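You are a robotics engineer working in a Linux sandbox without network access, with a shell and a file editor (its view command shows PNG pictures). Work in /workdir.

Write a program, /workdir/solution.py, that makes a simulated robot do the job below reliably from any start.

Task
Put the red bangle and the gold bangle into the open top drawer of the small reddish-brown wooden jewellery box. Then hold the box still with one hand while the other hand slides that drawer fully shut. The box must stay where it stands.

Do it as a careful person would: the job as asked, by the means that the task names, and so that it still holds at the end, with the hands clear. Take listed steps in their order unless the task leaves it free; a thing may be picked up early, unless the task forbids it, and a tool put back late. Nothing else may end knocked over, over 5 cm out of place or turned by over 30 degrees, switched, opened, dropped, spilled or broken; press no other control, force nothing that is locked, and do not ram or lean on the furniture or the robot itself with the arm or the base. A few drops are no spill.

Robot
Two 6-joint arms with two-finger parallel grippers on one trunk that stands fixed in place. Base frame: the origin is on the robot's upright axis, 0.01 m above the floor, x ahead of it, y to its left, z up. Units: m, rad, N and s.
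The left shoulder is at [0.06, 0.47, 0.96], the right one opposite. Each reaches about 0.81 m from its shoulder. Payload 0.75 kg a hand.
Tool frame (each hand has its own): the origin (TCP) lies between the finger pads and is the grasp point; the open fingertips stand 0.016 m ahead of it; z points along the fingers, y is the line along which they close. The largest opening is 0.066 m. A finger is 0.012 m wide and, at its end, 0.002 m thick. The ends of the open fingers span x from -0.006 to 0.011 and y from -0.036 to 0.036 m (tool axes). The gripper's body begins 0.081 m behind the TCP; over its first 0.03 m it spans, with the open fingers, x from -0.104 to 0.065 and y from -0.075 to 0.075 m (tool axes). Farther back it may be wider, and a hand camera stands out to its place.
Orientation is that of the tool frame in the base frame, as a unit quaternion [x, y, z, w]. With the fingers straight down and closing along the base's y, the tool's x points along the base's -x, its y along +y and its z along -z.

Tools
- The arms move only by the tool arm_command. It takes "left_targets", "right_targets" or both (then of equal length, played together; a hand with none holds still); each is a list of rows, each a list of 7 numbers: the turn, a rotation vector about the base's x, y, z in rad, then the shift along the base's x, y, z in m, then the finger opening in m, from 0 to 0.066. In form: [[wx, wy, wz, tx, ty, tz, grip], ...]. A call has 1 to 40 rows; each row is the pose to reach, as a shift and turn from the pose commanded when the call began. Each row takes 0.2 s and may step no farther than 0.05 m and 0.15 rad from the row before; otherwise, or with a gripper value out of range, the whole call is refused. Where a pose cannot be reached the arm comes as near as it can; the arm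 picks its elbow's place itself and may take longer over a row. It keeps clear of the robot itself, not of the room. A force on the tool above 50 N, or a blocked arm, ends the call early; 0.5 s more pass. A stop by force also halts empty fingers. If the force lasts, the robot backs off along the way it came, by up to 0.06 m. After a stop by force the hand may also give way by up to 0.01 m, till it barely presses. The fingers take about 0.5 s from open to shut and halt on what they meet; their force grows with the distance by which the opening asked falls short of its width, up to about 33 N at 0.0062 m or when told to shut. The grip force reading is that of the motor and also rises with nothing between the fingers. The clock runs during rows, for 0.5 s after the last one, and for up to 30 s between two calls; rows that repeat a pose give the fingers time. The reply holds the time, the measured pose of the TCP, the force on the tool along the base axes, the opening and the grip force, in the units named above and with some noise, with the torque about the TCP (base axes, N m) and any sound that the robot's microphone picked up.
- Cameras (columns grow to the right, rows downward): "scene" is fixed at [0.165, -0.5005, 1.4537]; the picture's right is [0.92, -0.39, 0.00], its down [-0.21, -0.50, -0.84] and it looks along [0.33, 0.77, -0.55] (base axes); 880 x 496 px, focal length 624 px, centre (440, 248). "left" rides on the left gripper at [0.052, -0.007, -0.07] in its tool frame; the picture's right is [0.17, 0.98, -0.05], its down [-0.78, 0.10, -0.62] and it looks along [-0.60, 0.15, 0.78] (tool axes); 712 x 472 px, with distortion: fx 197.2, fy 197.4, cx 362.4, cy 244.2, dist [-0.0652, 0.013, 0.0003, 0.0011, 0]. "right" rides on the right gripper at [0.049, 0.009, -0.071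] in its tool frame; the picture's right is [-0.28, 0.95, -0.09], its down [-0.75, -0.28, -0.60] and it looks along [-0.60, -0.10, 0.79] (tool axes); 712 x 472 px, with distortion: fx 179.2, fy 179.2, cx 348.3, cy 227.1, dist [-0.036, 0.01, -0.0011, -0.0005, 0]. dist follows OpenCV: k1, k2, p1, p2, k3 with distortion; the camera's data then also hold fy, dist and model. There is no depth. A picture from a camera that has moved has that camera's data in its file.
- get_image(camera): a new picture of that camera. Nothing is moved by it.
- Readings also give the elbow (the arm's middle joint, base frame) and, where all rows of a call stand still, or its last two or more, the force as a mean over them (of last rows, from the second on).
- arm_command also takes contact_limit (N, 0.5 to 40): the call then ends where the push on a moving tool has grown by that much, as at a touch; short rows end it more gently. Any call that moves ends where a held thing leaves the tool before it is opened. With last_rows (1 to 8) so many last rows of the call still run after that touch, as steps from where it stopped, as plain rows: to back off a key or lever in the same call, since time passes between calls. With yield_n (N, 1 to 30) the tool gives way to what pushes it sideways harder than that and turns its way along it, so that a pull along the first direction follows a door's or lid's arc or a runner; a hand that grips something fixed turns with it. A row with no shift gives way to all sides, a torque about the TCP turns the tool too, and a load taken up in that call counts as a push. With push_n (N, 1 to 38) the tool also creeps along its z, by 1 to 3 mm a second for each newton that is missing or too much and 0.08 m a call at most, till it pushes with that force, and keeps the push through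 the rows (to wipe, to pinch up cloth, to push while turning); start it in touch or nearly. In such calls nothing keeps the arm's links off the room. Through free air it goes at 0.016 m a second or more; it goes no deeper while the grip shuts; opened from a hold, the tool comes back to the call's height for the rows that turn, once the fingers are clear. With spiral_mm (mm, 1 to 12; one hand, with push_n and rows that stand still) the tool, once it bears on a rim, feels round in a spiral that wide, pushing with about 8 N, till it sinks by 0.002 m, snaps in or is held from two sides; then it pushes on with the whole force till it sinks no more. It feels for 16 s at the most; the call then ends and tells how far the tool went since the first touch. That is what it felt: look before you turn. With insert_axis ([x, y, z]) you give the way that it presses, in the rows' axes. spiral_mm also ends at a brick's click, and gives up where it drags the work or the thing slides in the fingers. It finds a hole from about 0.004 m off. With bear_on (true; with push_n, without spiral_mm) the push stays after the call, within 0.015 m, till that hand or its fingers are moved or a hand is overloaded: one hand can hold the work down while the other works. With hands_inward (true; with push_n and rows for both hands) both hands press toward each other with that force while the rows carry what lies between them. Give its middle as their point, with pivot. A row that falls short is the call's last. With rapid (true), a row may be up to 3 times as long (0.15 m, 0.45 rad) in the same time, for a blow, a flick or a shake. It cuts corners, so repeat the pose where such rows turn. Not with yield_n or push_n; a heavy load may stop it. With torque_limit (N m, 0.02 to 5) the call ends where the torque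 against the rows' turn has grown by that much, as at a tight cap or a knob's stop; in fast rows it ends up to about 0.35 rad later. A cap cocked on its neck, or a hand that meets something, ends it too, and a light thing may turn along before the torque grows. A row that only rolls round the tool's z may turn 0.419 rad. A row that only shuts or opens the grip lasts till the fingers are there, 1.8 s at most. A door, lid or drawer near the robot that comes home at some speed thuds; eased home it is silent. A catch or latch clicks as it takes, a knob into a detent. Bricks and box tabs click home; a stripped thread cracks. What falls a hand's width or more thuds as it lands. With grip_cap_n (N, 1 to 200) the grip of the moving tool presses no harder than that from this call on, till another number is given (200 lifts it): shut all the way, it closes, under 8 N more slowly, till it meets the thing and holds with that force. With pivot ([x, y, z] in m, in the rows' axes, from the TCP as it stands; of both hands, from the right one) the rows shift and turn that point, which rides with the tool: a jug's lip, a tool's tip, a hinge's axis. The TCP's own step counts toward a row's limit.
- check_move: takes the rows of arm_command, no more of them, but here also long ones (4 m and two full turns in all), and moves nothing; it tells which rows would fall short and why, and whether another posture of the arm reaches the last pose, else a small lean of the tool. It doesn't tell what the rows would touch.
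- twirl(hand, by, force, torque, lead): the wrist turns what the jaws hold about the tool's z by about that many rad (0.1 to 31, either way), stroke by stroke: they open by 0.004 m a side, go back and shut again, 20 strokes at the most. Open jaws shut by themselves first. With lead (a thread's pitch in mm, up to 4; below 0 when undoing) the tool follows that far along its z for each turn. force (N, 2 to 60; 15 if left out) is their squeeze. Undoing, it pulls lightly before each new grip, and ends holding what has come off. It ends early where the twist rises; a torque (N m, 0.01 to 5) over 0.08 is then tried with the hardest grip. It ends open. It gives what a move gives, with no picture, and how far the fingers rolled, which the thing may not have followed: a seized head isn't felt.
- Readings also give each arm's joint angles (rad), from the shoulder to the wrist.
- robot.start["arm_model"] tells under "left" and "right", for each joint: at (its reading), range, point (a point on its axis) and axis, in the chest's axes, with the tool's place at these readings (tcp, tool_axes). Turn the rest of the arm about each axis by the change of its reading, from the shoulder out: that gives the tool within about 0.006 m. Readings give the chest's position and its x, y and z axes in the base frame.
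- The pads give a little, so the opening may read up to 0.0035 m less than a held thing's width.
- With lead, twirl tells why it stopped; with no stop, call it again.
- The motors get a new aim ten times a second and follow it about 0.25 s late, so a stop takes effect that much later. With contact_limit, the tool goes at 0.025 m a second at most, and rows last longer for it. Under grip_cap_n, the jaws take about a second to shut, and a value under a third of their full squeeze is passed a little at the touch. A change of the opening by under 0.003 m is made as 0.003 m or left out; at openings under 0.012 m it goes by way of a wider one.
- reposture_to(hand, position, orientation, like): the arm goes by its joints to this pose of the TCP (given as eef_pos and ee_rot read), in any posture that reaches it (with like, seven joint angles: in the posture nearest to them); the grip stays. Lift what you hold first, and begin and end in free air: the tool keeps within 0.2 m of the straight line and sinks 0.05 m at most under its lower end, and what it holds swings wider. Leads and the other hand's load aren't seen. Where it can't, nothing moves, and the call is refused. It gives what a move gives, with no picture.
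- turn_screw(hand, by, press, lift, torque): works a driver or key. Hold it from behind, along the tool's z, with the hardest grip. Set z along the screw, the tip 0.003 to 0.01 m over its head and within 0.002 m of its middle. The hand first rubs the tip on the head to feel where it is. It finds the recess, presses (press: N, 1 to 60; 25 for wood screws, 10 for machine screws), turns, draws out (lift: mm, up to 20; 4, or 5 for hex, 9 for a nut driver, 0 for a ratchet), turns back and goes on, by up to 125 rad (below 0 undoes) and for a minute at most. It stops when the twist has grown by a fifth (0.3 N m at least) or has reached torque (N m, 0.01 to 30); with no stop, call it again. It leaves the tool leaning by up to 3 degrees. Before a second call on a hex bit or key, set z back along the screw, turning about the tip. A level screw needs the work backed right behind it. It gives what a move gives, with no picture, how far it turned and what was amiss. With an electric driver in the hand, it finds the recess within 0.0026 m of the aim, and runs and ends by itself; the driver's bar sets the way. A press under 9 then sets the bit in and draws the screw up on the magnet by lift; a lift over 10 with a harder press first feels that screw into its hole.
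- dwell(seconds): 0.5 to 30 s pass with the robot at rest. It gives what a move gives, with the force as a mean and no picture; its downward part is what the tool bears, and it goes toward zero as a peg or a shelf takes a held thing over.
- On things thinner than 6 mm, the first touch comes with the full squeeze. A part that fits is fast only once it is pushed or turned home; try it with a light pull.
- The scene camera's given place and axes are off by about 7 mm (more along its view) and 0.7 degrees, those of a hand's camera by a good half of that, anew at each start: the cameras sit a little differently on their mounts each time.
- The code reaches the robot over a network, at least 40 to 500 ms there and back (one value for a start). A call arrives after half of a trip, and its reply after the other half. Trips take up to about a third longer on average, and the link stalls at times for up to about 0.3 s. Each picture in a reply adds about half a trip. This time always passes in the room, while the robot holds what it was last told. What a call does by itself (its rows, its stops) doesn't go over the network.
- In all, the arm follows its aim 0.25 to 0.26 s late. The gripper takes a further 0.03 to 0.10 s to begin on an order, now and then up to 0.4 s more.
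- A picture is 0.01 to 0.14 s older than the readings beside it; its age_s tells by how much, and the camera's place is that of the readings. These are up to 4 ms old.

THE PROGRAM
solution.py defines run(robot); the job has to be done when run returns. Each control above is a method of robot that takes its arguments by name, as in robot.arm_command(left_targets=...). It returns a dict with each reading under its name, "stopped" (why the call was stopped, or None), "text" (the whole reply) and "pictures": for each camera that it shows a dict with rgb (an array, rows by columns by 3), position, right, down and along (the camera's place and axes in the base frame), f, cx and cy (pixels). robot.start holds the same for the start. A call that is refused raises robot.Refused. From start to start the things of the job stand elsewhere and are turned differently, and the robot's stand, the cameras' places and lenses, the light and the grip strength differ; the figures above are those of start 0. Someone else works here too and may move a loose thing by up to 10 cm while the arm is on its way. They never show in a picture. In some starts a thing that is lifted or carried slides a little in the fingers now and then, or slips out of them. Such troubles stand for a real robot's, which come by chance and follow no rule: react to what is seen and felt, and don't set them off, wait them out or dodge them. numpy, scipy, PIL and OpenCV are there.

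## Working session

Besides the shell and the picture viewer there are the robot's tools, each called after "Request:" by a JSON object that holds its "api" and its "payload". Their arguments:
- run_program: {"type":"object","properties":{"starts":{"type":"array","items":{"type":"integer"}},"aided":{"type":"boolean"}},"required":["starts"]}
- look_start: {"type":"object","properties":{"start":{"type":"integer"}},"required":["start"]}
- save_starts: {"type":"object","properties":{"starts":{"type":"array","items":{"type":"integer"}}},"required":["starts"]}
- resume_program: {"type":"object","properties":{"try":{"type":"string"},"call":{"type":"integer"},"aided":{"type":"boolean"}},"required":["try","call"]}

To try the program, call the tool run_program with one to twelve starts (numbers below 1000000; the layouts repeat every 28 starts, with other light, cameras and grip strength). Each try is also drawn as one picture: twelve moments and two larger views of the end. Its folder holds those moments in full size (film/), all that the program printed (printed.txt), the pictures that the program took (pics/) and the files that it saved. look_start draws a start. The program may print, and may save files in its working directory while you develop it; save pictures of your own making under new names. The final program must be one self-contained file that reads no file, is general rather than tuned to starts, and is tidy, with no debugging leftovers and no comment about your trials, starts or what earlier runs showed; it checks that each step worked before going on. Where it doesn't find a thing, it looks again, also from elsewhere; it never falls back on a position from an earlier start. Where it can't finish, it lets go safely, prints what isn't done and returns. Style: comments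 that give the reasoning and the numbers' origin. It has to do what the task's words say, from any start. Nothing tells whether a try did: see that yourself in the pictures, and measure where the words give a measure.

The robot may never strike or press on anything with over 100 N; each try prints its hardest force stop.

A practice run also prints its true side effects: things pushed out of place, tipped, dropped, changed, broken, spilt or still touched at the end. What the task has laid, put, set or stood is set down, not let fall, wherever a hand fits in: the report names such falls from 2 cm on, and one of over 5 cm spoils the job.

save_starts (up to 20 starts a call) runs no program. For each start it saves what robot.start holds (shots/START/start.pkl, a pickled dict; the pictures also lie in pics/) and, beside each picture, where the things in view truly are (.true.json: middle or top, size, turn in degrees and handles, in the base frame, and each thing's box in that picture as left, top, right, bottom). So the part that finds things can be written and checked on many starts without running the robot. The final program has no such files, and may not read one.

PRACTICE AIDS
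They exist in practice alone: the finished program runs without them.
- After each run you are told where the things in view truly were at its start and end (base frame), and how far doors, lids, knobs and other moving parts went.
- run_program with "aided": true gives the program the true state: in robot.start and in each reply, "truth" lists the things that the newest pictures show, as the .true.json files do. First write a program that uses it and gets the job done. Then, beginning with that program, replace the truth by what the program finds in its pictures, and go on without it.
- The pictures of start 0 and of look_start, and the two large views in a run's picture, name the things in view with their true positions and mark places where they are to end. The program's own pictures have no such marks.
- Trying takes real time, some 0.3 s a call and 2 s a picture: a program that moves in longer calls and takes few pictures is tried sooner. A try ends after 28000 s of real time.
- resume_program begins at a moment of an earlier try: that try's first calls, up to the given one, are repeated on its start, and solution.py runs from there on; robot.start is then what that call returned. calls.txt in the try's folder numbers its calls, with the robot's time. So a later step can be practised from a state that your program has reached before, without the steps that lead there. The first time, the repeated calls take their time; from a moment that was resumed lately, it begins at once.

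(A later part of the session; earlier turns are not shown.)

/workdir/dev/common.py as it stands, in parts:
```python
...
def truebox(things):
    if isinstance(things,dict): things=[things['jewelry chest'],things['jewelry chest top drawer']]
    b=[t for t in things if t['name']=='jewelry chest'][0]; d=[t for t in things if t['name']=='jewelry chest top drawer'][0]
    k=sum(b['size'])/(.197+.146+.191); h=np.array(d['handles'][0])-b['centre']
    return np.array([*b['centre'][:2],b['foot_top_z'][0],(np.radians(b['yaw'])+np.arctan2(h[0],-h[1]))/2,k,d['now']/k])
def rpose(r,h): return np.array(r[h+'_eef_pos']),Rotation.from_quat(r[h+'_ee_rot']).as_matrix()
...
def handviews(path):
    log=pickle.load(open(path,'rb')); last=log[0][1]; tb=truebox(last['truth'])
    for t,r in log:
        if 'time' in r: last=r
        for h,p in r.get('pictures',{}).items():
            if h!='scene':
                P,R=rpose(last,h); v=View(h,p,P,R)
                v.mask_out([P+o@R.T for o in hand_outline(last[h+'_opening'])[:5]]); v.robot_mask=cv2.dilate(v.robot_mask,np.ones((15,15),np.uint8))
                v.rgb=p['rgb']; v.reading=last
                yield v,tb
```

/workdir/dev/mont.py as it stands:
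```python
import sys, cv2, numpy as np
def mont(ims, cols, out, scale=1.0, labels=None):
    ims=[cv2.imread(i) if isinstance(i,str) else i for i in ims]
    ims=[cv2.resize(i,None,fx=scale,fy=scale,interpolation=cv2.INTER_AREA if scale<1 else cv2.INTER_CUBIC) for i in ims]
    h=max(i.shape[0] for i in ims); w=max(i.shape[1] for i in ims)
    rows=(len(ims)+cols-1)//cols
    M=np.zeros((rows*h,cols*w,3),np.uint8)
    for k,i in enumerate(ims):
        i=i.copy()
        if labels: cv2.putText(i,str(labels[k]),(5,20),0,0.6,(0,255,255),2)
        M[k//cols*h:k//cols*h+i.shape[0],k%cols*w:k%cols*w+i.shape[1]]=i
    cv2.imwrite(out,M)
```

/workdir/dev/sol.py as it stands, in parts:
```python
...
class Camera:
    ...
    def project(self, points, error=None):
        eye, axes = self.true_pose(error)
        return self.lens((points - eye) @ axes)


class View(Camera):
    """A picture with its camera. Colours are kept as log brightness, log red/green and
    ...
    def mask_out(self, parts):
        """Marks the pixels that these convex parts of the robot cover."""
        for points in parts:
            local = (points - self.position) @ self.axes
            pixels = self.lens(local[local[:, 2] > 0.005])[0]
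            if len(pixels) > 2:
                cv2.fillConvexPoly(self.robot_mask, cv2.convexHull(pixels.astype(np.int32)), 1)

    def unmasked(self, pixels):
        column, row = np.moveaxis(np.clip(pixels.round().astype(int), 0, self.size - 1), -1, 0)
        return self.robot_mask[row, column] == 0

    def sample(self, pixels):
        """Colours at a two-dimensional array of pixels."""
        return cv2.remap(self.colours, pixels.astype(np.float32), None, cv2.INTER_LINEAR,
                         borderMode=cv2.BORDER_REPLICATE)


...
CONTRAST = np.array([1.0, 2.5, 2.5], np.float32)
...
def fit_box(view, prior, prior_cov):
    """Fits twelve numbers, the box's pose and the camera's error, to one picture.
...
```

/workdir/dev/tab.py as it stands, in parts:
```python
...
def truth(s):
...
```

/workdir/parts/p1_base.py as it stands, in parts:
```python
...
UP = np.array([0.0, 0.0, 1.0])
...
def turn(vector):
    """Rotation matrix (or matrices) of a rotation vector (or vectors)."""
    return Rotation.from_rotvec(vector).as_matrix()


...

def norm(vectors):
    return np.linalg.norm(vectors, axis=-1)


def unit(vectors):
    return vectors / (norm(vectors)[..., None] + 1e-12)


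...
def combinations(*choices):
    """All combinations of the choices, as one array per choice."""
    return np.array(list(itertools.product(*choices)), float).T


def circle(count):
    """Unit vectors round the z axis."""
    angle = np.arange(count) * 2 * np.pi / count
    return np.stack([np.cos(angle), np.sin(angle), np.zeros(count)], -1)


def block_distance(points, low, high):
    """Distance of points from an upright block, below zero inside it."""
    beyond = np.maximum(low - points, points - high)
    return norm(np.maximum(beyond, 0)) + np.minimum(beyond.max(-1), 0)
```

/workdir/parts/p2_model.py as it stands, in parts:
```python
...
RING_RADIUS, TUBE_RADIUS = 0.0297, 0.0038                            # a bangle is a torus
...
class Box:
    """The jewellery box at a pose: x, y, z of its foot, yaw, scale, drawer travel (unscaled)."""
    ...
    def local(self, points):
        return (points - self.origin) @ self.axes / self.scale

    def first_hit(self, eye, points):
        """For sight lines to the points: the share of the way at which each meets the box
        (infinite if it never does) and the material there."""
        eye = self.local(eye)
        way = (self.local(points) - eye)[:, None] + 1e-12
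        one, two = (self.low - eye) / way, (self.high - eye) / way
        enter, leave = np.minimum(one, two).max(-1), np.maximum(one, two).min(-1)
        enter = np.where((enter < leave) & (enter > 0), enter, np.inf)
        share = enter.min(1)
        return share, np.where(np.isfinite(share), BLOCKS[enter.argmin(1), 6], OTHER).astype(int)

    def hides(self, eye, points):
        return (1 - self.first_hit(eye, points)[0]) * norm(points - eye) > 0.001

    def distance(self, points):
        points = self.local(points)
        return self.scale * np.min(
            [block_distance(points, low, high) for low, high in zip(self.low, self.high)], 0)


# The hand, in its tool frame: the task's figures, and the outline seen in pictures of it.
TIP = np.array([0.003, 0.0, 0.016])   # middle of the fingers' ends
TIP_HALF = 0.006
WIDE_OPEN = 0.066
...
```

View /workdir/dev/m1.png

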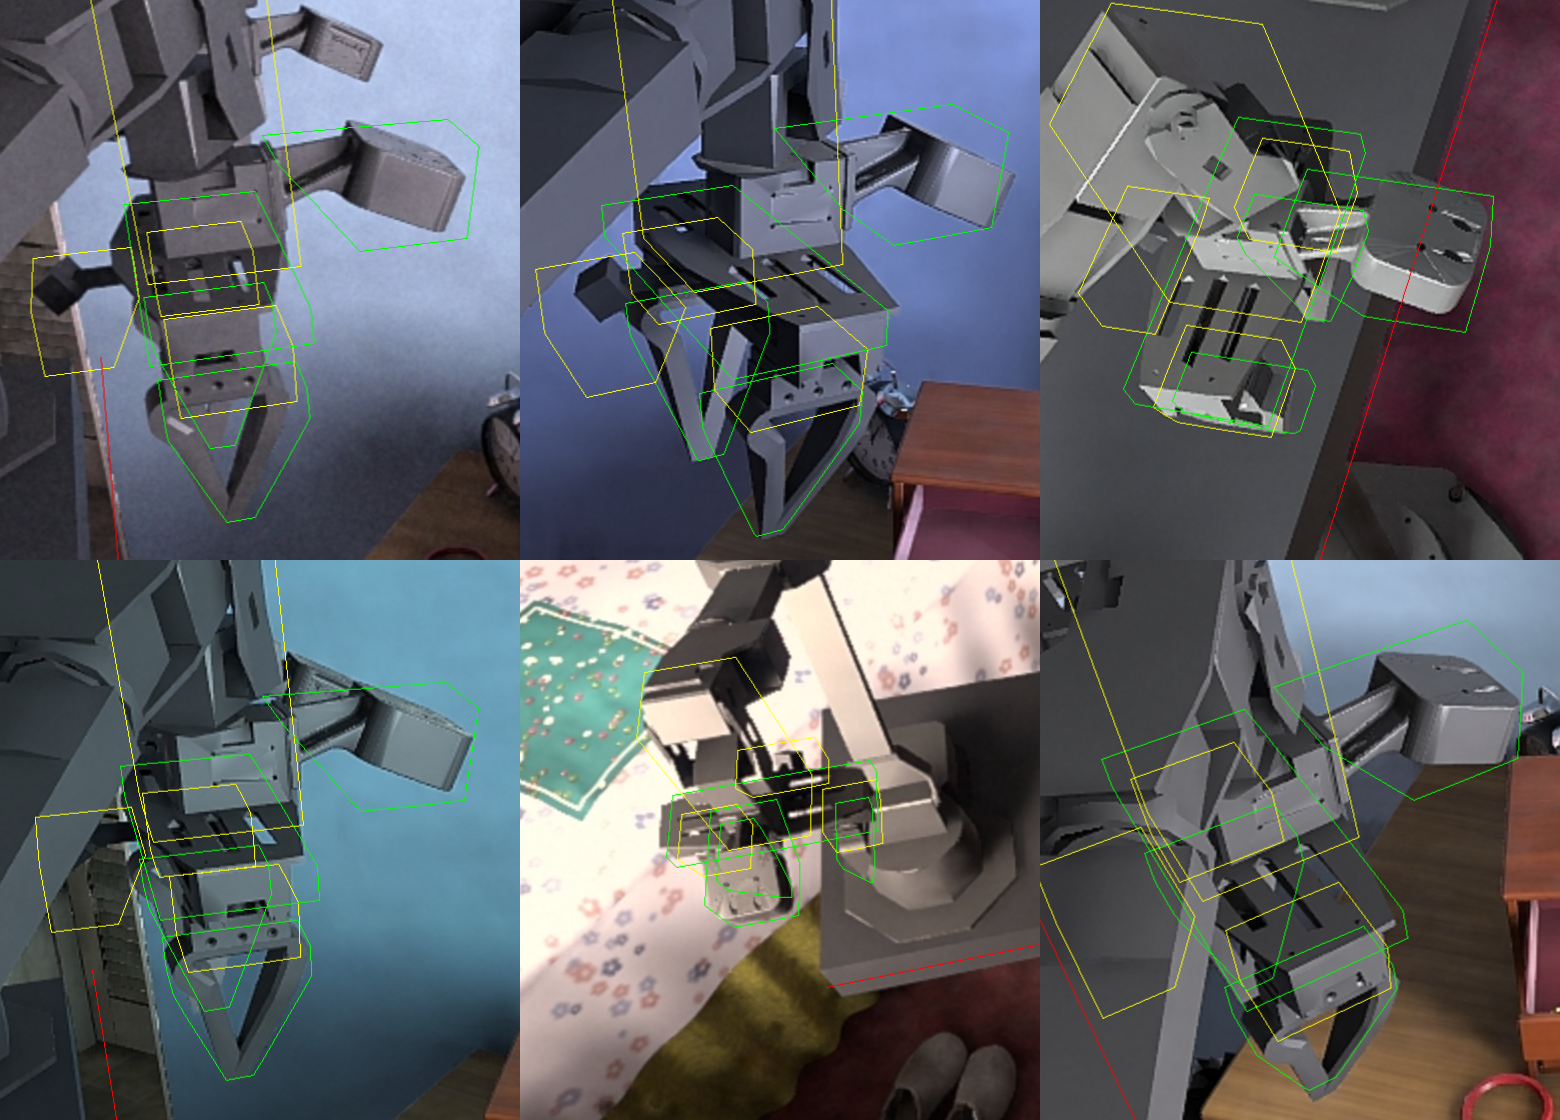

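```bash
cd /workdir; python - <<'E'
s=open('parts/p2_model.py').read()
a=s.index("# The hand, in its tool frame")
s=s[:a]+'''class Ring:
    """A bangle's centre and axes (z is square to its plane)."""

    def __init__(self, centre, axes=np.eye(3)):
        self.centre, self.axes = centre, axes

    def points(self, scale, count=16):
        return self.centre + RING_RADIUS * scale * circle(count) @ self.axes.T


# The hand, in its tool frame: the task's figures, and the outline seen in pictures of it.
TIP = np.array([0.003, 0.0, 0.016])   # middle of the fingers' ends
TIP_HALF = 0.005
WIDE_OPEN = 0.066


def hand_outline(opening, camera):
    """Points on the edges of the hand's convex parts. The two fingers come first."""
    # Each part is a stack of rectangles: z, x from, x to, y from, y to.
    x, y, z = camera
    half = opening / 2
    fingers = [[(TIP[2], TIP[0] - TIP_HALF, TIP[0] + TIP_HALF, side * half, side * (half + 0.002)),
                (-0.040, -0.027, 0.027, side * half, side * (half + 0.023)),
                (-0.055, -0.027, 0.027, side * half, side * (half + 0.026))] for side in (-1, 1)]
    slides = [[(-0.055, -0.022, 0.022, side * half, side * (half + 0.036)),
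               (-0.081, -0.022, 0.022, side * half, side * (half + 0.042))] for side in (-1, 1)]
    rail = [(-0.081, -0.030, 0.030, -0.075, 0.075), (-0.095, -0.030, 0.030, -0.075, 0.075)]
    wrist = [(-0.095, -0.032, 0.026, -0.030, 0.030), (-0.215, -0.030, 0.030, -0.030, 0.030)]
    housing = [(-0.096, -0.106, -0.070, -0.023, 0.023), (-0.135, -0.112, -0.030, -0.023, 0.023)]
    lens = [(z + 0.005, x - 0.004, x + 0.012, y - 0.01, y + 0.01),
            (z - 0.018, x - 0.020, x + 0.015, y - 0.01, y + 0.01)]
    outlines = []
    for part in fingers + slides + [rail, wrist, housing, lens]:
        spacing = 0.007 if part in fingers else 0.02
        points = set()
        for one, two in zip(part, part[1:]):
            for z, x0, x1, y0, y1 in np.linspace(one, two, 2 + int((one[0] - two[0]) / spacing)):
                points.update(itertools.product(
                    np.linspace(x0, x1, 2 + int((x1 - x0) / 0.035)),
                    np.linspace(y0, y1, 2 + int(abs(y1 - y0) / 0.035)), [z]))
        outlines.append(np.array(sorted(points)))
    return outlines


'''
s=s.replace('''    def distance(self, points):
        points = self.local(points)
        return self.scale * np.min(
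            [block_distance(points, low, high) for low, high in zip(self.low, self.high)], 0)
''','''    def distance(self, points):
        """Distance of points from the box; exact where they are near it."""
        points = self.local(points)
        gap = block_distance(points, self.low.min(0), self.high.max(0))
        near = gap < 0.04
        gap[near] = np.min([block_distance(points[near], low, high)
                            for low, high in zip(self.low, self.high)], 0)
        return self.scale * gap
''')
open('parts/p2_model.py','w').write(s)
s=open('parts/p1_base.py').read()
s=s.replace('''    beyond = np.maximum(low - points, points - high)
    return norm(np.maximum(beyond, 0)) + np.minimum(beyond.max(-1), 0)
''','''    x, y, z = (np.maximum(low[i] - points[..., i], points[..., i] - high[i]) for i in range(3))
    outside = np.sqrt(np.maximum(x, 0) ** 2 + np.maximum(y, 0) ** 2 + np.maximum(z, 0) ** 2)
    return outside + np.minimum(np.maximum(np.maximum(x, y), z), 0)
''')
s=s.replace('''def norm(vectors):
    return np.linalg.norm(vectors, axis=-1)
''','''def turned(axes, vectors):
    """Each vector turned by its own matrix."""
    return np.einsum("...ij,...j->...i", axes, vectors)


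def placed(position, axes, points):
    """The same points carried to one pose or to many."""
    return position[..., None, :] + points @ np.swapaxes(axes, -1, -2)


def norm(vectors):
    return np.sqrt(np.einsum("...i,...i->...", vectors, vectors))
''')
open('parts/p1_base.py','w').write(s)
E
cat > parts/p4_rings.py <<'E'
# ---------------------------------------------------------------- finding bangles

def ring_evidence(view, box, centres, axes, count=32):
    """For each supposed bangle: how clearly a tube runs there (0 to 1), and how much redder
    than its background the tube is.

    A tube differs from what lies on both sides of it in the same way, which no plain edge does.
    """
    eye, spokes = view.eye, circle(count)
    points = placed(centres, axes, RING_RADIUS * box.scale * spokes)
    tangents = np.cross(UP, spokes) @ np.swapaxes(axes, -1, -2)
    pixels, seen = view.project(points)
    aside = TUBE_RADIUS * box.scale * unit(np.cross(tangents, points - eye))
    aside = view.project(points + aside)[0] - pixels
    seen &= view.unmasked(pixels)
    suspect = box.may_hide(eye, centres, 1.5 * RING_RADIUS)
    seen[suspect] &= ~box.hides(eye, points[suspect].reshape(-1, 3)).reshape(-1, count)
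    beyond = aside * 1.35 + unit(aside) * 1.2
    one, two = view.sample(pixels - beyond), view.sample(pixels + beyond)
    tube = [view.sample(pixels + share * aside) for share in (-0.55, 0, 0.55)]
    ridge = np.maximum([((c - one) * (c - two)) @ CONTRAST ** 2 for c in tube], 0)
    ridge = (ridge / (ridge + 0.25 ** 2)).mean(0) * seen  # wood grain stays well under 0.25
    # A short visible arc proves little, so a quarter circle of doubt is always counted in.
    score = 1.25 * ridge.sum(1) / (seen.sum(1) + count / 4)
    redness = (tube[1] - (one + two) / 2) @ (0, 1, -1)
    return score, (redness * ridge).sum(1) / (ridge.sum(1) + 1e-6)


def refine_ring(view, box, ring, pivot, shift, tilt, draws=300):
    """The best bangle near this one, by drawing poses ever closer round the best so far.
    `shift` and `tilt` are the spreads of its place and of its turn about `pivot`."""
    random = np.random.default_rng(0)
    prior = np.r_[np.broadcast_to(tilt, 3), np.broadcast_to(shift, 3)]
    mean, root = np.zeros(6), np.eye(6)
    for _ in range(6):
        trials = np.vstack([mean, mean + random.standard_normal((draws, 6)) @ root.T])
        twist = turn(trials[:, :3] * prior[:3])
        centres = pivot + twist @ (ring.centre - pivot) + trials[:, 3:] * prior[3:]
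        score, redness = ring_evidence(view, box, centres, twist @ ring.axes)
        order = np.argsort(0.004 * (trials ** 2).sum(1) - score)[:20]
        mean = trials[order[0]]
        root = np.linalg.cholesky(0.7 * np.cov(trials[order].T) + 1e-4 * np.eye(6))
    best = order[0]
    return Ring(centres[best], twist[best] @ ring.axes), score[best], redness[best]


def rings_among(view, box, centres, tilt):
    """The bangles that lie at any of these places, the clearest first, each with its score
    and redness."""
    pixels, inside = view.project(centres)
    centres = centres[inside]
    if len(centres) == 0:
        return []
    rough = np.concatenate([ring_evidence(view, box, part, np.eye(3), 10)[0]
                            for part in np.array_split(centres, 1 + len(centres) // 5000)])
    centres = centres[np.argsort(-rough)[:600]]
    score = ring_evidence(view, box, centres, np.eye(3))[0]
    found = []
    while len(found) < 4 and score.max() > 0.15:
        centre = centres[score.argmax()]
        score[norm(centres - centre) < 0.015] = 0
        spread = (0.002, 0.002, 0.001 + tilt * RING_RADIUS)
        found.append(refine_ring(view, box, Ring(centre), centre, spread, tilt))
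    return sorted(found, key=lambda each: -each[1])


E
python - <<'E'
s=open('/workdir/parts/p2_model.py').read()
s=s.replace('''        eye = self.local(eye)
        way = (self.local(points) - eye)[:, None] + 1e-12
        one, two = (self.low - eye) / way, (self.high - eye) / way
        enter, leave = np.minimum(one, two).max(-1), np.maximum(one, two).min(-1)
        enter = np.where((enter < leave) & (enter > 0), enter, np.inf)
        share = enter.min(1)
''','''        enter = block_entry(self.local(eye), self.local(points), self.low, self.high)
        share = enter.min(1)
''')
s=s.replace('''    def hides(self, eye, points):
        return (1 - self.first_hit(eye, points)[0]) * norm(points - eye) > 0.001
''','''    def may_hide(self, eye, points, margin=0.0):
        """Whether sight lines come near the box at all; much quicker than `hides`."""
        low, high = self.low.min(0) - margin, self.high.max(0) + margin
        enter = block_entry(self.local(eye), self.local(points), low[None], high[None])
        return (enter[:, 0] < 1) | (block_distance(self.local(eye), low, high) <= 0)

    def hides(self, eye, points):
        hidden = self.may_hide(eye, points)
        points = points[hidden]
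        hidden[hidden] = (1 - self.first_hit(eye, points)[0]) * norm(points - eye) > 0.001
        return hidden
''')
open('/workdir/parts/p2_model.py','w').write(s)
s=open('/workdir/parts/p1_base.py').read()
s+='''def block_entry(eye, points, low, high):
    """For each point and block: the share of the way from the eye at which the line of sight
    enters the block, infinite if it never does."""
    enter, leave = -np.inf, np.inf
    for i in range(3):
        way = points[:, i, None] - eye[i] + 1e-12
        one, two = (low[:, i] - eye[i]) / way, (high[:, i] - eye[i]) / way
        enter = np.maximum(enter, np.minimum(one, two))
        leave = np.minimum(leave, np.maximum(one, two))
    return np.where((enter < leave) & (enter > 0), enter, np.inf)


'''
open('/workdir/parts/p1_base.py','w').write(s)
s=open('/workdir/dev/common.py').read()
s=s.replace("hand_outline(last[h+'_opening'])","hand_outline(last[h+'_opening'],(.05,0,-.07))")
open('/workdir/dev/common.py','w').write(s)
E
cat > dev/t_ring.py <<'E'
from common import *
for s in range(int(sys.argv[1]),int(sys.argv[2])):
    d=pickle.load(open(f'shots/{s}/start.pkl','rb')); T=truth(s); tb=truebox(T); b=Box(tb); line=str(s)
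    bs=np.array(sorted(T['bangles'],key=lambda q:-q[1]))
    for c in ('scene','left','right'):
        if c=='scene': v=View(c,d['pictures'][c]); sg=.008
        else:
            P,R=rpose(d,c); v=View(c,d['pictures'][c],P,R); v.mask_out([P+o@R.T for o in hand_outline(.066,(.05,0,-.07))[:5]]); sg=.05
        st,inf,sh,n=fit_box(v,np.r_[tb,np.zeros(6)],np.diag(np.r_[[1e-4]*6,[sg]*3,[.005]*3]**2))
        if n<60 or sh<.5: continue
        v.error=st[6:]; t0=time.time()
        cs=combinations(np.arange(.2,.85,.003),np.arange(-.45,.45,.003)+tb[1],[tb[2]+.004]).T
        line+=' | '+c[0]
        for r,sc,red in rings_among(v,b,cs,.01):
            e=norm(bs-r.centre); line+=' %s %.2f/%.2f'%('RG'[e.argmin()]+'%.0f'%(e.min()*1e3) if e.min()<.012 else 'x',sc,red)
    print(line,'%.1fs'%(time.time()-t0))
E
python dev/t_ring.py 0 40
```

```text
0 | s G3 0.93/-0.51 R1 0.91/0.70 R7 0.77/0.45 x 0.49/0.01 | l R5 0.89/0.45 x 0.56/0.05 x 0.54/-0.06 x 0.54/-0.06 0.3s
1 | s R2 0.97/0.91 G3 0.95/-0.48 x 0.53/-0.00 x 0.47/0.01 0.3s
2 | s R4 0.98/1.08 G4 0.94/-0.49 x 0.56/-0.02 x 0.48/-0.00 | l R6 0.94/0.52 x 0.46/-0.00 x 0.39/0.01 x 0.36/0.01 | r G8 0.92/-0.25 x 0.49/-0.24 x 0.48/0.15 x 0.46/0.09 0.4s
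3 | s R4 0.90/0.74 G3 0.90/-0.12 x 0.47/-0.06 x 0.45/-0.01 | l R7 0.94/0.63 x 0.57/0.03 x 0.55/-0.05 x 0.52/-0.07 | r R12 0.94/0.71 G6 0.89/-0.20 x 0.50/0.09 x 0.48/-0.21 0.3s
4 | s G5 0.89/-0.30 R2 0.76/0.76 x 0.55/-0.02 x 0.45/-0.10 0.4s
5 | s R3 0.97/0.93 G6 0.89/-0.26 x 0.51/-0.00 x 0.48/-0.01 0.3s
6 | s R2 0.96/0.81 G4 0.89/-0.29 x 0.44/-0.02 x 0.34/-0.13 | r R7 0.97/0.88 x 0.51/-0.02 x 0.42/-0.01 x 0.40/-0.11 0.3s
7 | s G3 0.94/-0.43 R3 0.84/0.68 x 0.43/-0.09 x 0.43/-0.10 | l R4 0.88/0.45 x 0.39/0.07 x 0.36/0.01 x 0.36/-0.01 | r R7 0.90/0.50 G3 0.82/-0.13 x 0.46/0.09 x 0.41/0.10 0.3s
8 | s R4 0.97/0.78 G6 0.94/-0.45 x 0.47/-0.06 x 0.45/0.02 | l R5 0.94/0.58 x 0.51/0.10 x 0.48/0.07 x 0.46/0.05 | r R2 0.96/0.80 G5 0.90/-0.21 x 0.47/0.09 x 0.46/0.18 0.3s
9 | s R1 0.96/0.69 G2 0.82/-0.18 x 0.64/-0.02 x 0.51/0.12 | l R8 0.96/0.80 x 0.50/0.03 x 0.43/0.06 x 0.40/0.01 | r R10 0.95/0.76 G3 0.76/-0.11 x 0.47/0.10 x 0.46/0.00 0.3s
10 | s G1 0.94/-0.35 R3 0.79/0.55 x 0.40/-0.05 x 0.39/0.03 | l R5 0.97/0.98 x 0.47/-0.15 x 0.46/0.01 x 0.44/-0.05 | r R8 0.93/0.69 x 0.53/0.04 x 0.45/0.08 x 0.44/0.03 0.3s
11 | s G3 0.90/-0.40 R1 0.81/0.80 x 0.56/0.01 x 0.52/-0.06 | r R3 0.96/0.81 G4 0.94/-0.27 x 0.46/-0.02 x 0.40/-0.15 0.3s
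12 | s G2 0.95/-0.41 R2 0.72/0.57 x 0.47/-0.09 x 0.45/-0.01 0.4s
13 | s R3 0.97/0.83 G3 0.94/-0.39 x 0.59/0.12 x 0.48/-0.10 | l R6 0.95/0.68 x 0.54/-0.03 x 0.52/-0.08 x 0.52/0.07 | r R10 0.95/0.75 G8 0.91/-0.38 x 0.54/0.10 x 0.46/-0.05 0.3s
14 | s G6 0.96/-0.39 R3 0.94/0.66 x 0.54/-0.03 x 0.53/0.05 | l R9 0.79/0.30 x 0.44/0.04 x 0.44/0.07 x 0.43/-0.02 | r R2 0.93/0.53 G4 0.93/-0.35 x 0.42/0.13 x 0.41/0.09 0.3s
15 | s R2 0.96/0.63 G3 0.94/-0.40 x 0.55/0.03 x 0.47/-0.02 | l R6 0.91/0.45 x 0.55/-0.05 x 0.51/-0.01 x 0.49/-0.01 | r R4 0.95/0.65 G4 0.89/-0.22 x 0.44/0.12 x 0.40/0.05 0.3s
16 | s G3 0.98/-0.66 R3 0.85/0.79 x 0.56/0.02 x 0.51/0.00 | r G6 0.92/-0.39 x 0.48/0.00 x 0.43/-0.17 x 0.41/-0.11 0.3s
17 | s G3 0.94/-0.43 R2 0.92/0.53 x 0.43/0.35 x 0.40/0.33 0.3s
18 | s R3 0.95/0.61 G4 0.93/-0.32 x 0.46/-0.01 x 0.39/-0.19 0.3s
19 | s R3 0.95/0.77 G3 0.71/-0.20 x 0.50/-0.27 x 0.46/-0.04 | r G4 0.83/-0.18 R2 0.39/0.61 x 0.37/-0.22 x 0.37/-0.34 0.3s
20 | s R7 0.97/0.97 G5 0.92/-0.34 x 0.61/-0.01 x 0.53/-0.02 0.3s
21 | s G3 0.93/-0.47 R2 0.81/0.59 x 0.54/-0.01 x 0.45/0.01 | r G6 0.94/-0.51 x 0.47/-0.10 x 0.47/-0.09 x 0.46/-0.04 0.3s
22 | s R5 0.97/0.89 G6 0.93/-0.36 x 0.58/0.21 x 0.58/0.02 0.3s
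23 | s R2 0.97/0.84 G4 0.94/-0.29 x 0.49/-0.08 x 0.45/0.03 0.4s
24 | s G2 0.97/-0.54 R2 0.97/0.83 x 0.48/0.12 x 0.47/-0.01 0.3s
25 | s G4 0.91/-0.39 R3 0.69/0.60 x 0.52/0.10 x 0.50/0.01 0.4s
26 | s G3 0.86/-0.24 R1 0.83/0.64 x 0.51/-0.03 x 0.47/0.06 | l R5 0.90/0.46 G8 0.56/-0.25 x 0.50/0.05 x 0.49/0.09 | r G10 0.80/-0.19 x 0.77/0.43 x 0.42/0.10 x 0.39/0.04 0.3s
27 0.4s
28 | s G4 0.86/-0.30 R3 0.78/0.68 x 0.54/0.05 x 0.49/0.09 | l R6 0.91/0.50 x 0.52/-0.02 x 0.46/0.08 x 0.44/0.01 0.4s
29 | s R3 0.96/0.73 G3 0.92/-0.28 x 0.48/0.06 x 0.44/0.05 0.4s
30 | s R5 0.98/1.02 G4 0.92/-0.40 x 0.43/0.01 x 0.42/-0.03 | l R7 0.91/0.46 x 0.40/0.00 x 0.38/0.04 x 0.36/-0.04 | r G4 0.92/-0.22 G5 0.90/-0.22 R3 0.69/0.60 x 0.43/0.14 0.3s
31 | s G2 0.91/-0.28 R2 0.88/0.77 x 0.49/-0.06 x 0.46/-0.08 | l R8 0.96/0.77 x 0.54/-0.05 x 0.49/-0.01 x 0.48/-0.03 | r R4 0.95/0.71 G2 0.94/-0.34 x 0.57/-0.22 x 0.41/0.11 0.3s
32 0.4s
33 | s R2 0.95/0.72 G2 0.86/-0.31 x 0.43/-0.01 x 0.40/-0.01 0.3s
34 | s R1 0.95/0.65 G2 0.93/-0.29 x 0.41/-0.14 x 0.40/0.02 | r R7 0.97/0.86 x 0.46/-0.14 x 0.45/-0.01 x 0.44/0.07 0.3s
35 | s R3 0.97/0.82 G2 0.96/-0.48 x 0.50/-0.04 x 0.46/0.13 | l R4 0.98/1.11 x 0.50/0.02 x 0.45/-0.04 x 0.44/0.06 0.3s
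36 | s G3 0.93/-0.31 R2 0.84/0.74 x 0.58/0.03 x 0.43/-0.02 | l R6 0.95/0.67 x 0.51/0.04 x 0.45/-0.00 x 0.44/0.04 | r R2 0.95/0.72 G7 0.83/-0.11 x 0.41/0.10 x 0.39/0.03 0.3s
37 | s G4 0.95/-0.48 R2 0.82/0.78 x 0.60/-0.51 x 0.54/0.02 | l R9 0.95/0.67 x 0.46/0.16 x 0.44/-0.06 x 0.42/0.01 | r R9 0.96/0.81 G7 0.89/-0.30 x 0.37/0.05 x 0.36/0.05 0.3s
38 | s G4 0.93/-0.40 R4 0.91/0.53 x 0.50/-0.01 x 0.46/0.01 0.4s
39 | s R4 0.97/0.81 G3 0.92/-0.10 x 0.59/-0.08 x 0.55/-0.11 | r R6 0.95/0.70 G4 0.88/-0.15 x 0.46/-0.23 x 0.43/0.01 0.3s
```

```bash
cd /workdir && ls -la . parts dev runs && cat parts/p1_base.py parts/p2_model.py
```

```text
.:
total 40
drwxr-xr-x  8 agent agent 4096 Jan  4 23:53 .
drwxr-xr-x 22 root  root  4096 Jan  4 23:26 ..
drwxr-xr-x  2 agent agent 4096 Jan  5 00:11 dev
drwxr-xr-x  2 agent agent 4096 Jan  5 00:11 parts
drwxr-xr-x  2 agent agent 4096 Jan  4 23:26 pics
drwxr-xr-x  6 agent agent 4096 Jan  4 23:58 runs
drwxr-xr-x 42 agent agent 4096 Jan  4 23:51 shots
-rw-r--r--  1 agent agent 4777 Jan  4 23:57 solution.py
drwxr-xr-x  3 agent agent 4096 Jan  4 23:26 start0

dev:
total 6008
drwxr-xr-x 2 agent agent    4096 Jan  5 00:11 .
drwxr-xr-x 8 agent agent    4096 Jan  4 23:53 ..
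-rw-r--r-- 1 agent agent    1034 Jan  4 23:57 an0.py
-rw-r--r-- 1 agent agent    1251 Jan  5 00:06 an1.py
-rw-r--r-- 1 agent agent    2057 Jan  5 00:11 common.py
-rw-r--r-- 1 agent agent     822 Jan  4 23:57 kin0.py
-rw-r--r-- 1 agent agent    1907 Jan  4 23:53 lib0.py
-rw-r--r-- 1 agent agent 2155188 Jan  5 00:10 m1.png
-rw-r--r-- 1 agent agent 3899663 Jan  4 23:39 m2.png
-rw-r--r-- 1 agent agent     630 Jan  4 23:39 mont.py
-rw-r--r-- 1 agent agent    1269 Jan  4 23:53 reach.py
-rw-r--r-- 1 agent agent   27858 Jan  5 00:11 sol.py
-rw-r--r-- 1 agent agent    2337 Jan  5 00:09 t_dims.py
-rw-r--r-- 1 agent agent     458 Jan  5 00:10 t_err.py
-rw-r--r-- 1 agent agent     862 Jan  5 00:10 t_hand.py
-rw-r--r-- 1 agent agent     987 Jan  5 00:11 t_ring.py
-rw-r--r-- 1 agent agent     779 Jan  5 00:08 t_scene.py
-rw-r--r-- 1 agent agent    1372 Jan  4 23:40 tab.py

parts:
total 40
drwxr-xr-x 2 agent agent  4096 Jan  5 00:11 .
drwxr-xr-x 8 agent agent  4096 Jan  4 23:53 ..
-rw-r--r-- 1 agent agent  3535 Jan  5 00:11 p1_base.py
-rw-r--r-- 1 agent agent  7913 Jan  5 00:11 p2_model.py
-rw-r--r-- 1 agent agent 12956 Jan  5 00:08 p3_vision.py
-rw-r--r-- 1 agent agent  3454 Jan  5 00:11 p4_rings.py

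runs:
total 24
drwxr-xr-x 6 agent agent 4096 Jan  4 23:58 .
drwxr-xr-x 8 agent agent 4096 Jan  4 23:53 ..
drwxr-xr-x 3 agent agent 4096 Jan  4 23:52 003_start16
drwxr-xr-x 4 agent agent 4096 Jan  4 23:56 004_start10
drwxr-xr-x 4 agent agent 4096 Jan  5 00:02 005_start15
drwxr-xr-x 4 agent agent 4096 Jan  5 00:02 005_start3
"""Put two bangles into the open top drawer of a jewellery box, hold the box, shut the drawer.

Seeing.   A block model of the box is fitted to the edges in every picture. One Kalman filter
          holds the box's pose and size together with the pose errors of the three cameras, so
          each picture of the box also tells where that hand truly is. Bangles are found as
          rings on the plane on which the box stands.
Planning. Grasps, set-downs, viewpoints and the two closing poses are chosen among sampled
          poses by reach and by clearance from the box, the table, the other arm and all
          places that were not seen to be empty.
Moving.   The arms are soft and their joints have play, and the force reading is mostly
          friction. So the play is taken up joint by joint, and a touch is known by the
          measured position no longer following the command.
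"""
import itertools

import cv2
import numpy as np
from scipy import ndimage
from scipy.spatial.transform import Rotation

HANDS = ("left", "right")
UP = np.array([0.0, 0.0, 1.0])


class Failed(Exception):
    """A step did not work; the text says which."""


# ---------------------------------------------------------------- small geometry

def turn(vector):
    """Rotation matrix (or matrices) of a rotation vector (or vectors)."""
    return Rotation.from_rotvec(vector).as_matrix()


def turn_of(matrix):
    return Rotation.from_matrix(matrix).as_rotvec()


def about(axis, angle):
    """Rotation about the axis "x", "y" or "z"; the angle may be an array."""
    return turn(np.multiply.outer(angle, np.eye(3)["xyz".index(axis)]))


def turned(axes, vectors):
    """Each vector turned by its own matrix."""
    return np.einsum("...ij,...j->...i", axes, vectors)


def placed(position, axes, points):
    """The same points carried to one pose or to many."""
    return position[..., None, :] + points @ np.swapaxes(axes, -1, -2)


def norm(vectors):
    return np.sqrt(np.einsum("...i,...i->...", vectors, vectors))


def unit(vectors):
    return vectors / (norm(vectors)[..., None] + 1e-12)


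def ramp(value, zero, one):
    """0 at `zero`, 1 at `one`, straight in between and level beyond."""
    return np.clip((value - zero) / (one - zero), 0.0, 1.0)


def combinations(*choices):
    """All combinations of the choices, as one array per choice."""
    return np.array(list(itertools.product(*choices)), float).T


def circle(count):
    """Unit vectors round the z axis."""
    angle = np.arange(count) * 2 * np.pi / count
    return np.stack([np.cos(angle), np.sin(angle), np.zeros(count)], -1)


def block_distance(points, low, high):
    """Distance of points from an upright block, below zero inside it."""
    x, y, z = (np.maximum(low[i] - points[..., i], points[..., i] - high[i]) for i in range(3))
    outside = np.sqrt(np.maximum(x, 0) ** 2 + np.maximum(y, 0) ** 2 + np.maximum(z, 0) ** 2)
    return outside + np.minimum(np.maximum(np.maximum(x, y), z), 0)


def block_entry(eye, points, low, high):
    """For each point and block: the share of the way from the eye at which the line of sight
    enters the block, infinite if it never does."""
    enter, leave = -np.inf, np.inf
    for i in range(3):
        way = points[:, i, None] - eye[i] + 1e-12
        one, two = (low[:, i] - eye[i]) / way, (high[:, i] - eye[i]) / way
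        enter = np.maximum(enter, np.minimum(one, two))
        leave = np.minimum(leave, np.maximum(one, two))
    return np.where((enter < leave) & (enter > 0), enter, np.inf)


# ---------------------------------------------------------------- shapes

# The box's proportions, measured from pictures of it, for a box 0.197 m wide. Its true size is
# fitted as a scale, which the bangles share. Axes: x to the right as one faces the drawers,
# y toward the back, z up; the origin is the middle of its foot.
HALF_W, HALF_D, HEIGHT = 0.0983, 0.0735, 0.191
BOARD = 0.0065
SIDE_Y = -0.069                                                       # the top juts out beyond
FRONT_X, FRONT_Y, FRONT_Z = 0.0846, (-0.0738, -0.0676), (0.141, 0.178)  # top drawer's front, shut
TRAY_X, TRAY_Y, TRAY_Z = 0.0787, (-0.064, 0.057), (0.146, 0.1746)     # its inside, floor to rim
TRAY_UNDER = 0.140
LINING_WALL = 0.0037
KNOB_Z = 0.160
FULL_TRAVEL = 0.098
RING_RADIUS, TUBE_RADIUS = 0.0297, 0.0038                            # a bangle is a torus
# The dresser grows with the box: its top is this high at scale 1, give or take the robot's
# stand. That only guides the first search; the cameras and the fingers measure the height.
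DRESSER_HEIGHT = 0.774
OTHER, WOOD, LINING = 0, 1, 2


def box_blocks():
    """The box as blocks: rows of x, y and z ranges, material, and 1 if part of the drawer."""
    inner, under = HALF_W - BOARD, HEIGHT - BOARD
    outer, bottom = TRAY_X + LINING_WALL, TRAY_UNDER
    return np.array([
        (-HALF_W, HALF_W, -HALF_D, HALF_D, under, HEIGHT, WOOD, 0),
        (-HALF_W, -inner, SIDE_Y, HALF_D, 0, under, WOOD, 0),
        (inner, HALF_W, SIDE_Y, HALF_D, 0, under, WOOD, 0),
        (-inner, inner, HALF_D - BOARD, HALF_D, 0, under, WOOD, 0),
        (-inner, inner, FRONT_Y[0], HALF_D, 0, TRAY_UNDER - 0.002, WOOD, 0),
        (-FRONT_X, FRONT_X, *FRONT_Y, *FRONT_Z, WOOD, 1),
        (-outer, outer, FRONT_Y[1], TRAY_Y[1], bottom, TRAY_Z[0], LINING, 1),
        (-outer, -TRAY_X, FRONT_Y[1], TRAY_Y[1], *TRAY_Z, LINING, 1),
        (TRAY_X, outer, FRONT_Y[1], TRAY_Y[1], *TRAY_Z, LINING, 1),
        (-outer, outer, FRONT_Y[1], TRAY_Y[0], *TRAY_Z, LINING, 1),
        (-outer, outer, TRAY_Y[1], TRAY_Y[1] + LINING_WALL, bottom, TRAY_Z[1], LINING, 1),
        (-0.006, 0.006, FRONT_Y[0] - 0.014, FRONT_Y[0], KNOB_Z - 0.006, KNOB_Z + 0.006, OTHER, 1)])


def box_edges(spacing=0.007):
    """Points on the box's telling edges: place, direction, and 1 if part of the drawer."""
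    lines = []
    for y in (-HALF_D, HALF_D):
        lines.append(((-HALF_W, y, HEIGHT), (HALF_W, y, HEIGHT), 0))
    lines.append(((-HALF_W, -HALF_D, HEIGHT - BOARD), (HALF_W, -HALF_D, HEIGHT - BOARD), 0))
    lines.append(((-HALF_W, HALF_D, 0), (HALF_W, HALF_D, 0), 0))
    for y, z in itertools.product(FRONT_Y, FRONT_Z):
        lines.append(((-FRONT_X, y, z), (FRONT_X, y, z), 1))
    for side in (-1, 1):
        x = side * HALF_W
        lines += [((x, -HALF_D, z), (x, HALF_D, z), 0) for z in (0, HEIGHT)]
        lines += [((x, y, 0), (x, y, HEIGHT - BOARD), 0) for y in (SIDE_Y, HALF_D)]
        x = side * FRONT_X
        lines += [((x, y, FRONT_Z[0]), (x, y, FRONT_Z[1]), 1) for y in FRONT_Y]
        outer = TRAY_X + LINING_WALL
        for x, z in ((outer, TRAY_Z[1]), (outer, TRAY_UNDER), (TRAY_X, TRAY_Z[0])):
            lines.append(((side * x, TRAY_Y[0], z), (side * x, TRAY_Y[1], z), 1))
    rows = []
    for start, end, slides in lines:
        span = np.subtract(end, start)
        count = round(norm(span) / spacing)
        rows += [np.r_[start + span * (i + 0.5) / count, unit(span), slides] for i in range(count)]
    rows = np.array(rows)
    return rows[:, :3], rows[:, 3:6], rows[:, 6]


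BLOCKS = box_blocks()
EDGE_POINTS, EDGE_WAYS, EDGE_SLIDES = box_edges()


class Box:
    """The jewellery box at a pose: x, y, z of its foot, yaw, scale, drawer travel (unscaled)."""

    def __init__(self, pose):
        self.origin = np.array(pose[:3])
        self.yaw, self.scale, self.travel = pose[3:6]
        self.axes = about("z", self.yaw)
        self.table = self.origin[2]
        self.pull = np.array([0, -self.travel, 0])
        self.low = BLOCKS[:, 0:6:2] + np.outer(BLOCKS[:, 7], self.pull)
        self.high = BLOCKS[:, 1:6:2] + np.outer(BLOCKS[:, 7], self.pull)

    def world(self, points):
        return self.origin + self.scale * np.asarray(points) @ self.axes.T

    def local(self, points):
        return (points - self.origin) @ self.axes / self.scale

    def first_hit(self, eye, points):
        """For sight lines to the points: the share of the way at which each meets the box
        (infinite if it never does) and the material there."""
        enter = block_entry(self.local(eye), self.local(points), self.low, self.high)
        share = enter.min(1)
        return share, np.where(np.isfinite(share), BLOCKS[enter.argmin(1), 6], OTHER).astype(int)

    def may_hide(self, eye, points, margin=0.0):
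        """Whether sight lines come near the box at all; much quicker than `hides`."""
        low, high = self.low.min(0) - margin, self.high.max(0) + margin
        enter = block_entry(self.local(eye), self.local(points), low[None], high[None])
        return (enter[:, 0] < 1) | (block_distance(self.local(eye), low, high) <= 0)

    def hides(self, eye, points):
        hidden = self.may_hide(eye, points)
        points = points[hidden]
        hidden[hidden] = (1 - self.first_hit(eye, points)[0]) * norm(points - eye) > 0.001
        return hidden

    def distance(self, points):
        """Distance of points from the box; exact where they are near it."""
        points = self.local(points)
        gap = block_distance(points, self.low.min(0), self.high.max(0))
        near = gap < 0.04
        gap[near] = np.min([block_distance(points[near], low, high)
                            for low, high in zip(self.low, self.high)], 0)
        return self.scale * gap


class Ring:
    """A bangle's centre and axes (z is square to its plane)."""

    def __init__(self, centre, axes=np.eye(3)):
        self.centre, self.axes = centre, axes

    def points(self, scale, count=16):
        return self.centre + RING_RADIUS * scale * circle(count) @ self.axes.T


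# The hand, in its tool frame: the task's figures, and the outline seen in pictures of it.
TIP = np.array([0.003, 0.0, 0.016])   # middle of the fingers' ends
TIP_HALF = 0.005
WIDE_OPEN = 0.066


def hand_outline(opening, camera):
    """Points on the edges of the hand's convex parts. The two fingers come first."""
    # Each part is a stack of rectangles: z, x from, x to, y from, y to.
    x, y, z = camera
    half = opening / 2
    fingers = [[(TIP[2], TIP[0] - TIP_HALF, TIP[0] + TIP_HALF, side * half, side * (half + 0.002)),
                (-0.040, -0.027, 0.027, side * half, side * (half + 0.023)),
                (-0.055, -0.027, 0.027, side * half, side * (half + 0.026))] for side in (-1, 1)]
    slides = [[(-0.055, -0.022, 0.022, side * half, side * (half + 0.036)),
               (-0.081, -0.022, 0.022, side * half, side * (half + 0.042))] for side in (-1, 1)]
    rail = [(-0.081, -0.030, 0.030, -0.075, 0.075), (-0.095, -0.030, 0.030, -0.075, 0.075)]
    wrist = [(-0.095, -0.032, 0.026, -0.030, 0.030), (-0.215, -0.030, 0.030, -0.030, 0.030)]
    housing = [(-0.096, -0.106, -0.070, -0.023, 0.023), (-0.135, -0.112, -0.030, -0.023, 0.023)]
    lens = [(z + 0.005, x - 0.004, x + 0.012, y - 0.01, y + 0.01),
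            (z - 0.018, x - 0.020, x + 0.015, y - 0.01, y + 0.01)]
    outlines = []
    for part in fingers + slides + [rail, wrist, housing, lens]:
        spacing = 0.007 if part in fingers else 0.02
        points = set()
        for one, two in zip(part, part[1:]):
            for z, x0, x1, y0, y1 in np.linspace(one, two, 2 + int((one[0] - two[0]) / spacing)):
                points.update(itertools.product(
                    np.linspace(x0, x1, 2 + int((x1 - x0) / 0.035)),
                    np.linspace(y0, y1, 2 + int(abs(y1 - y0) / 0.035)), [z]))
        outlines.append(np.array(sorted(points)))
    return outlines
```

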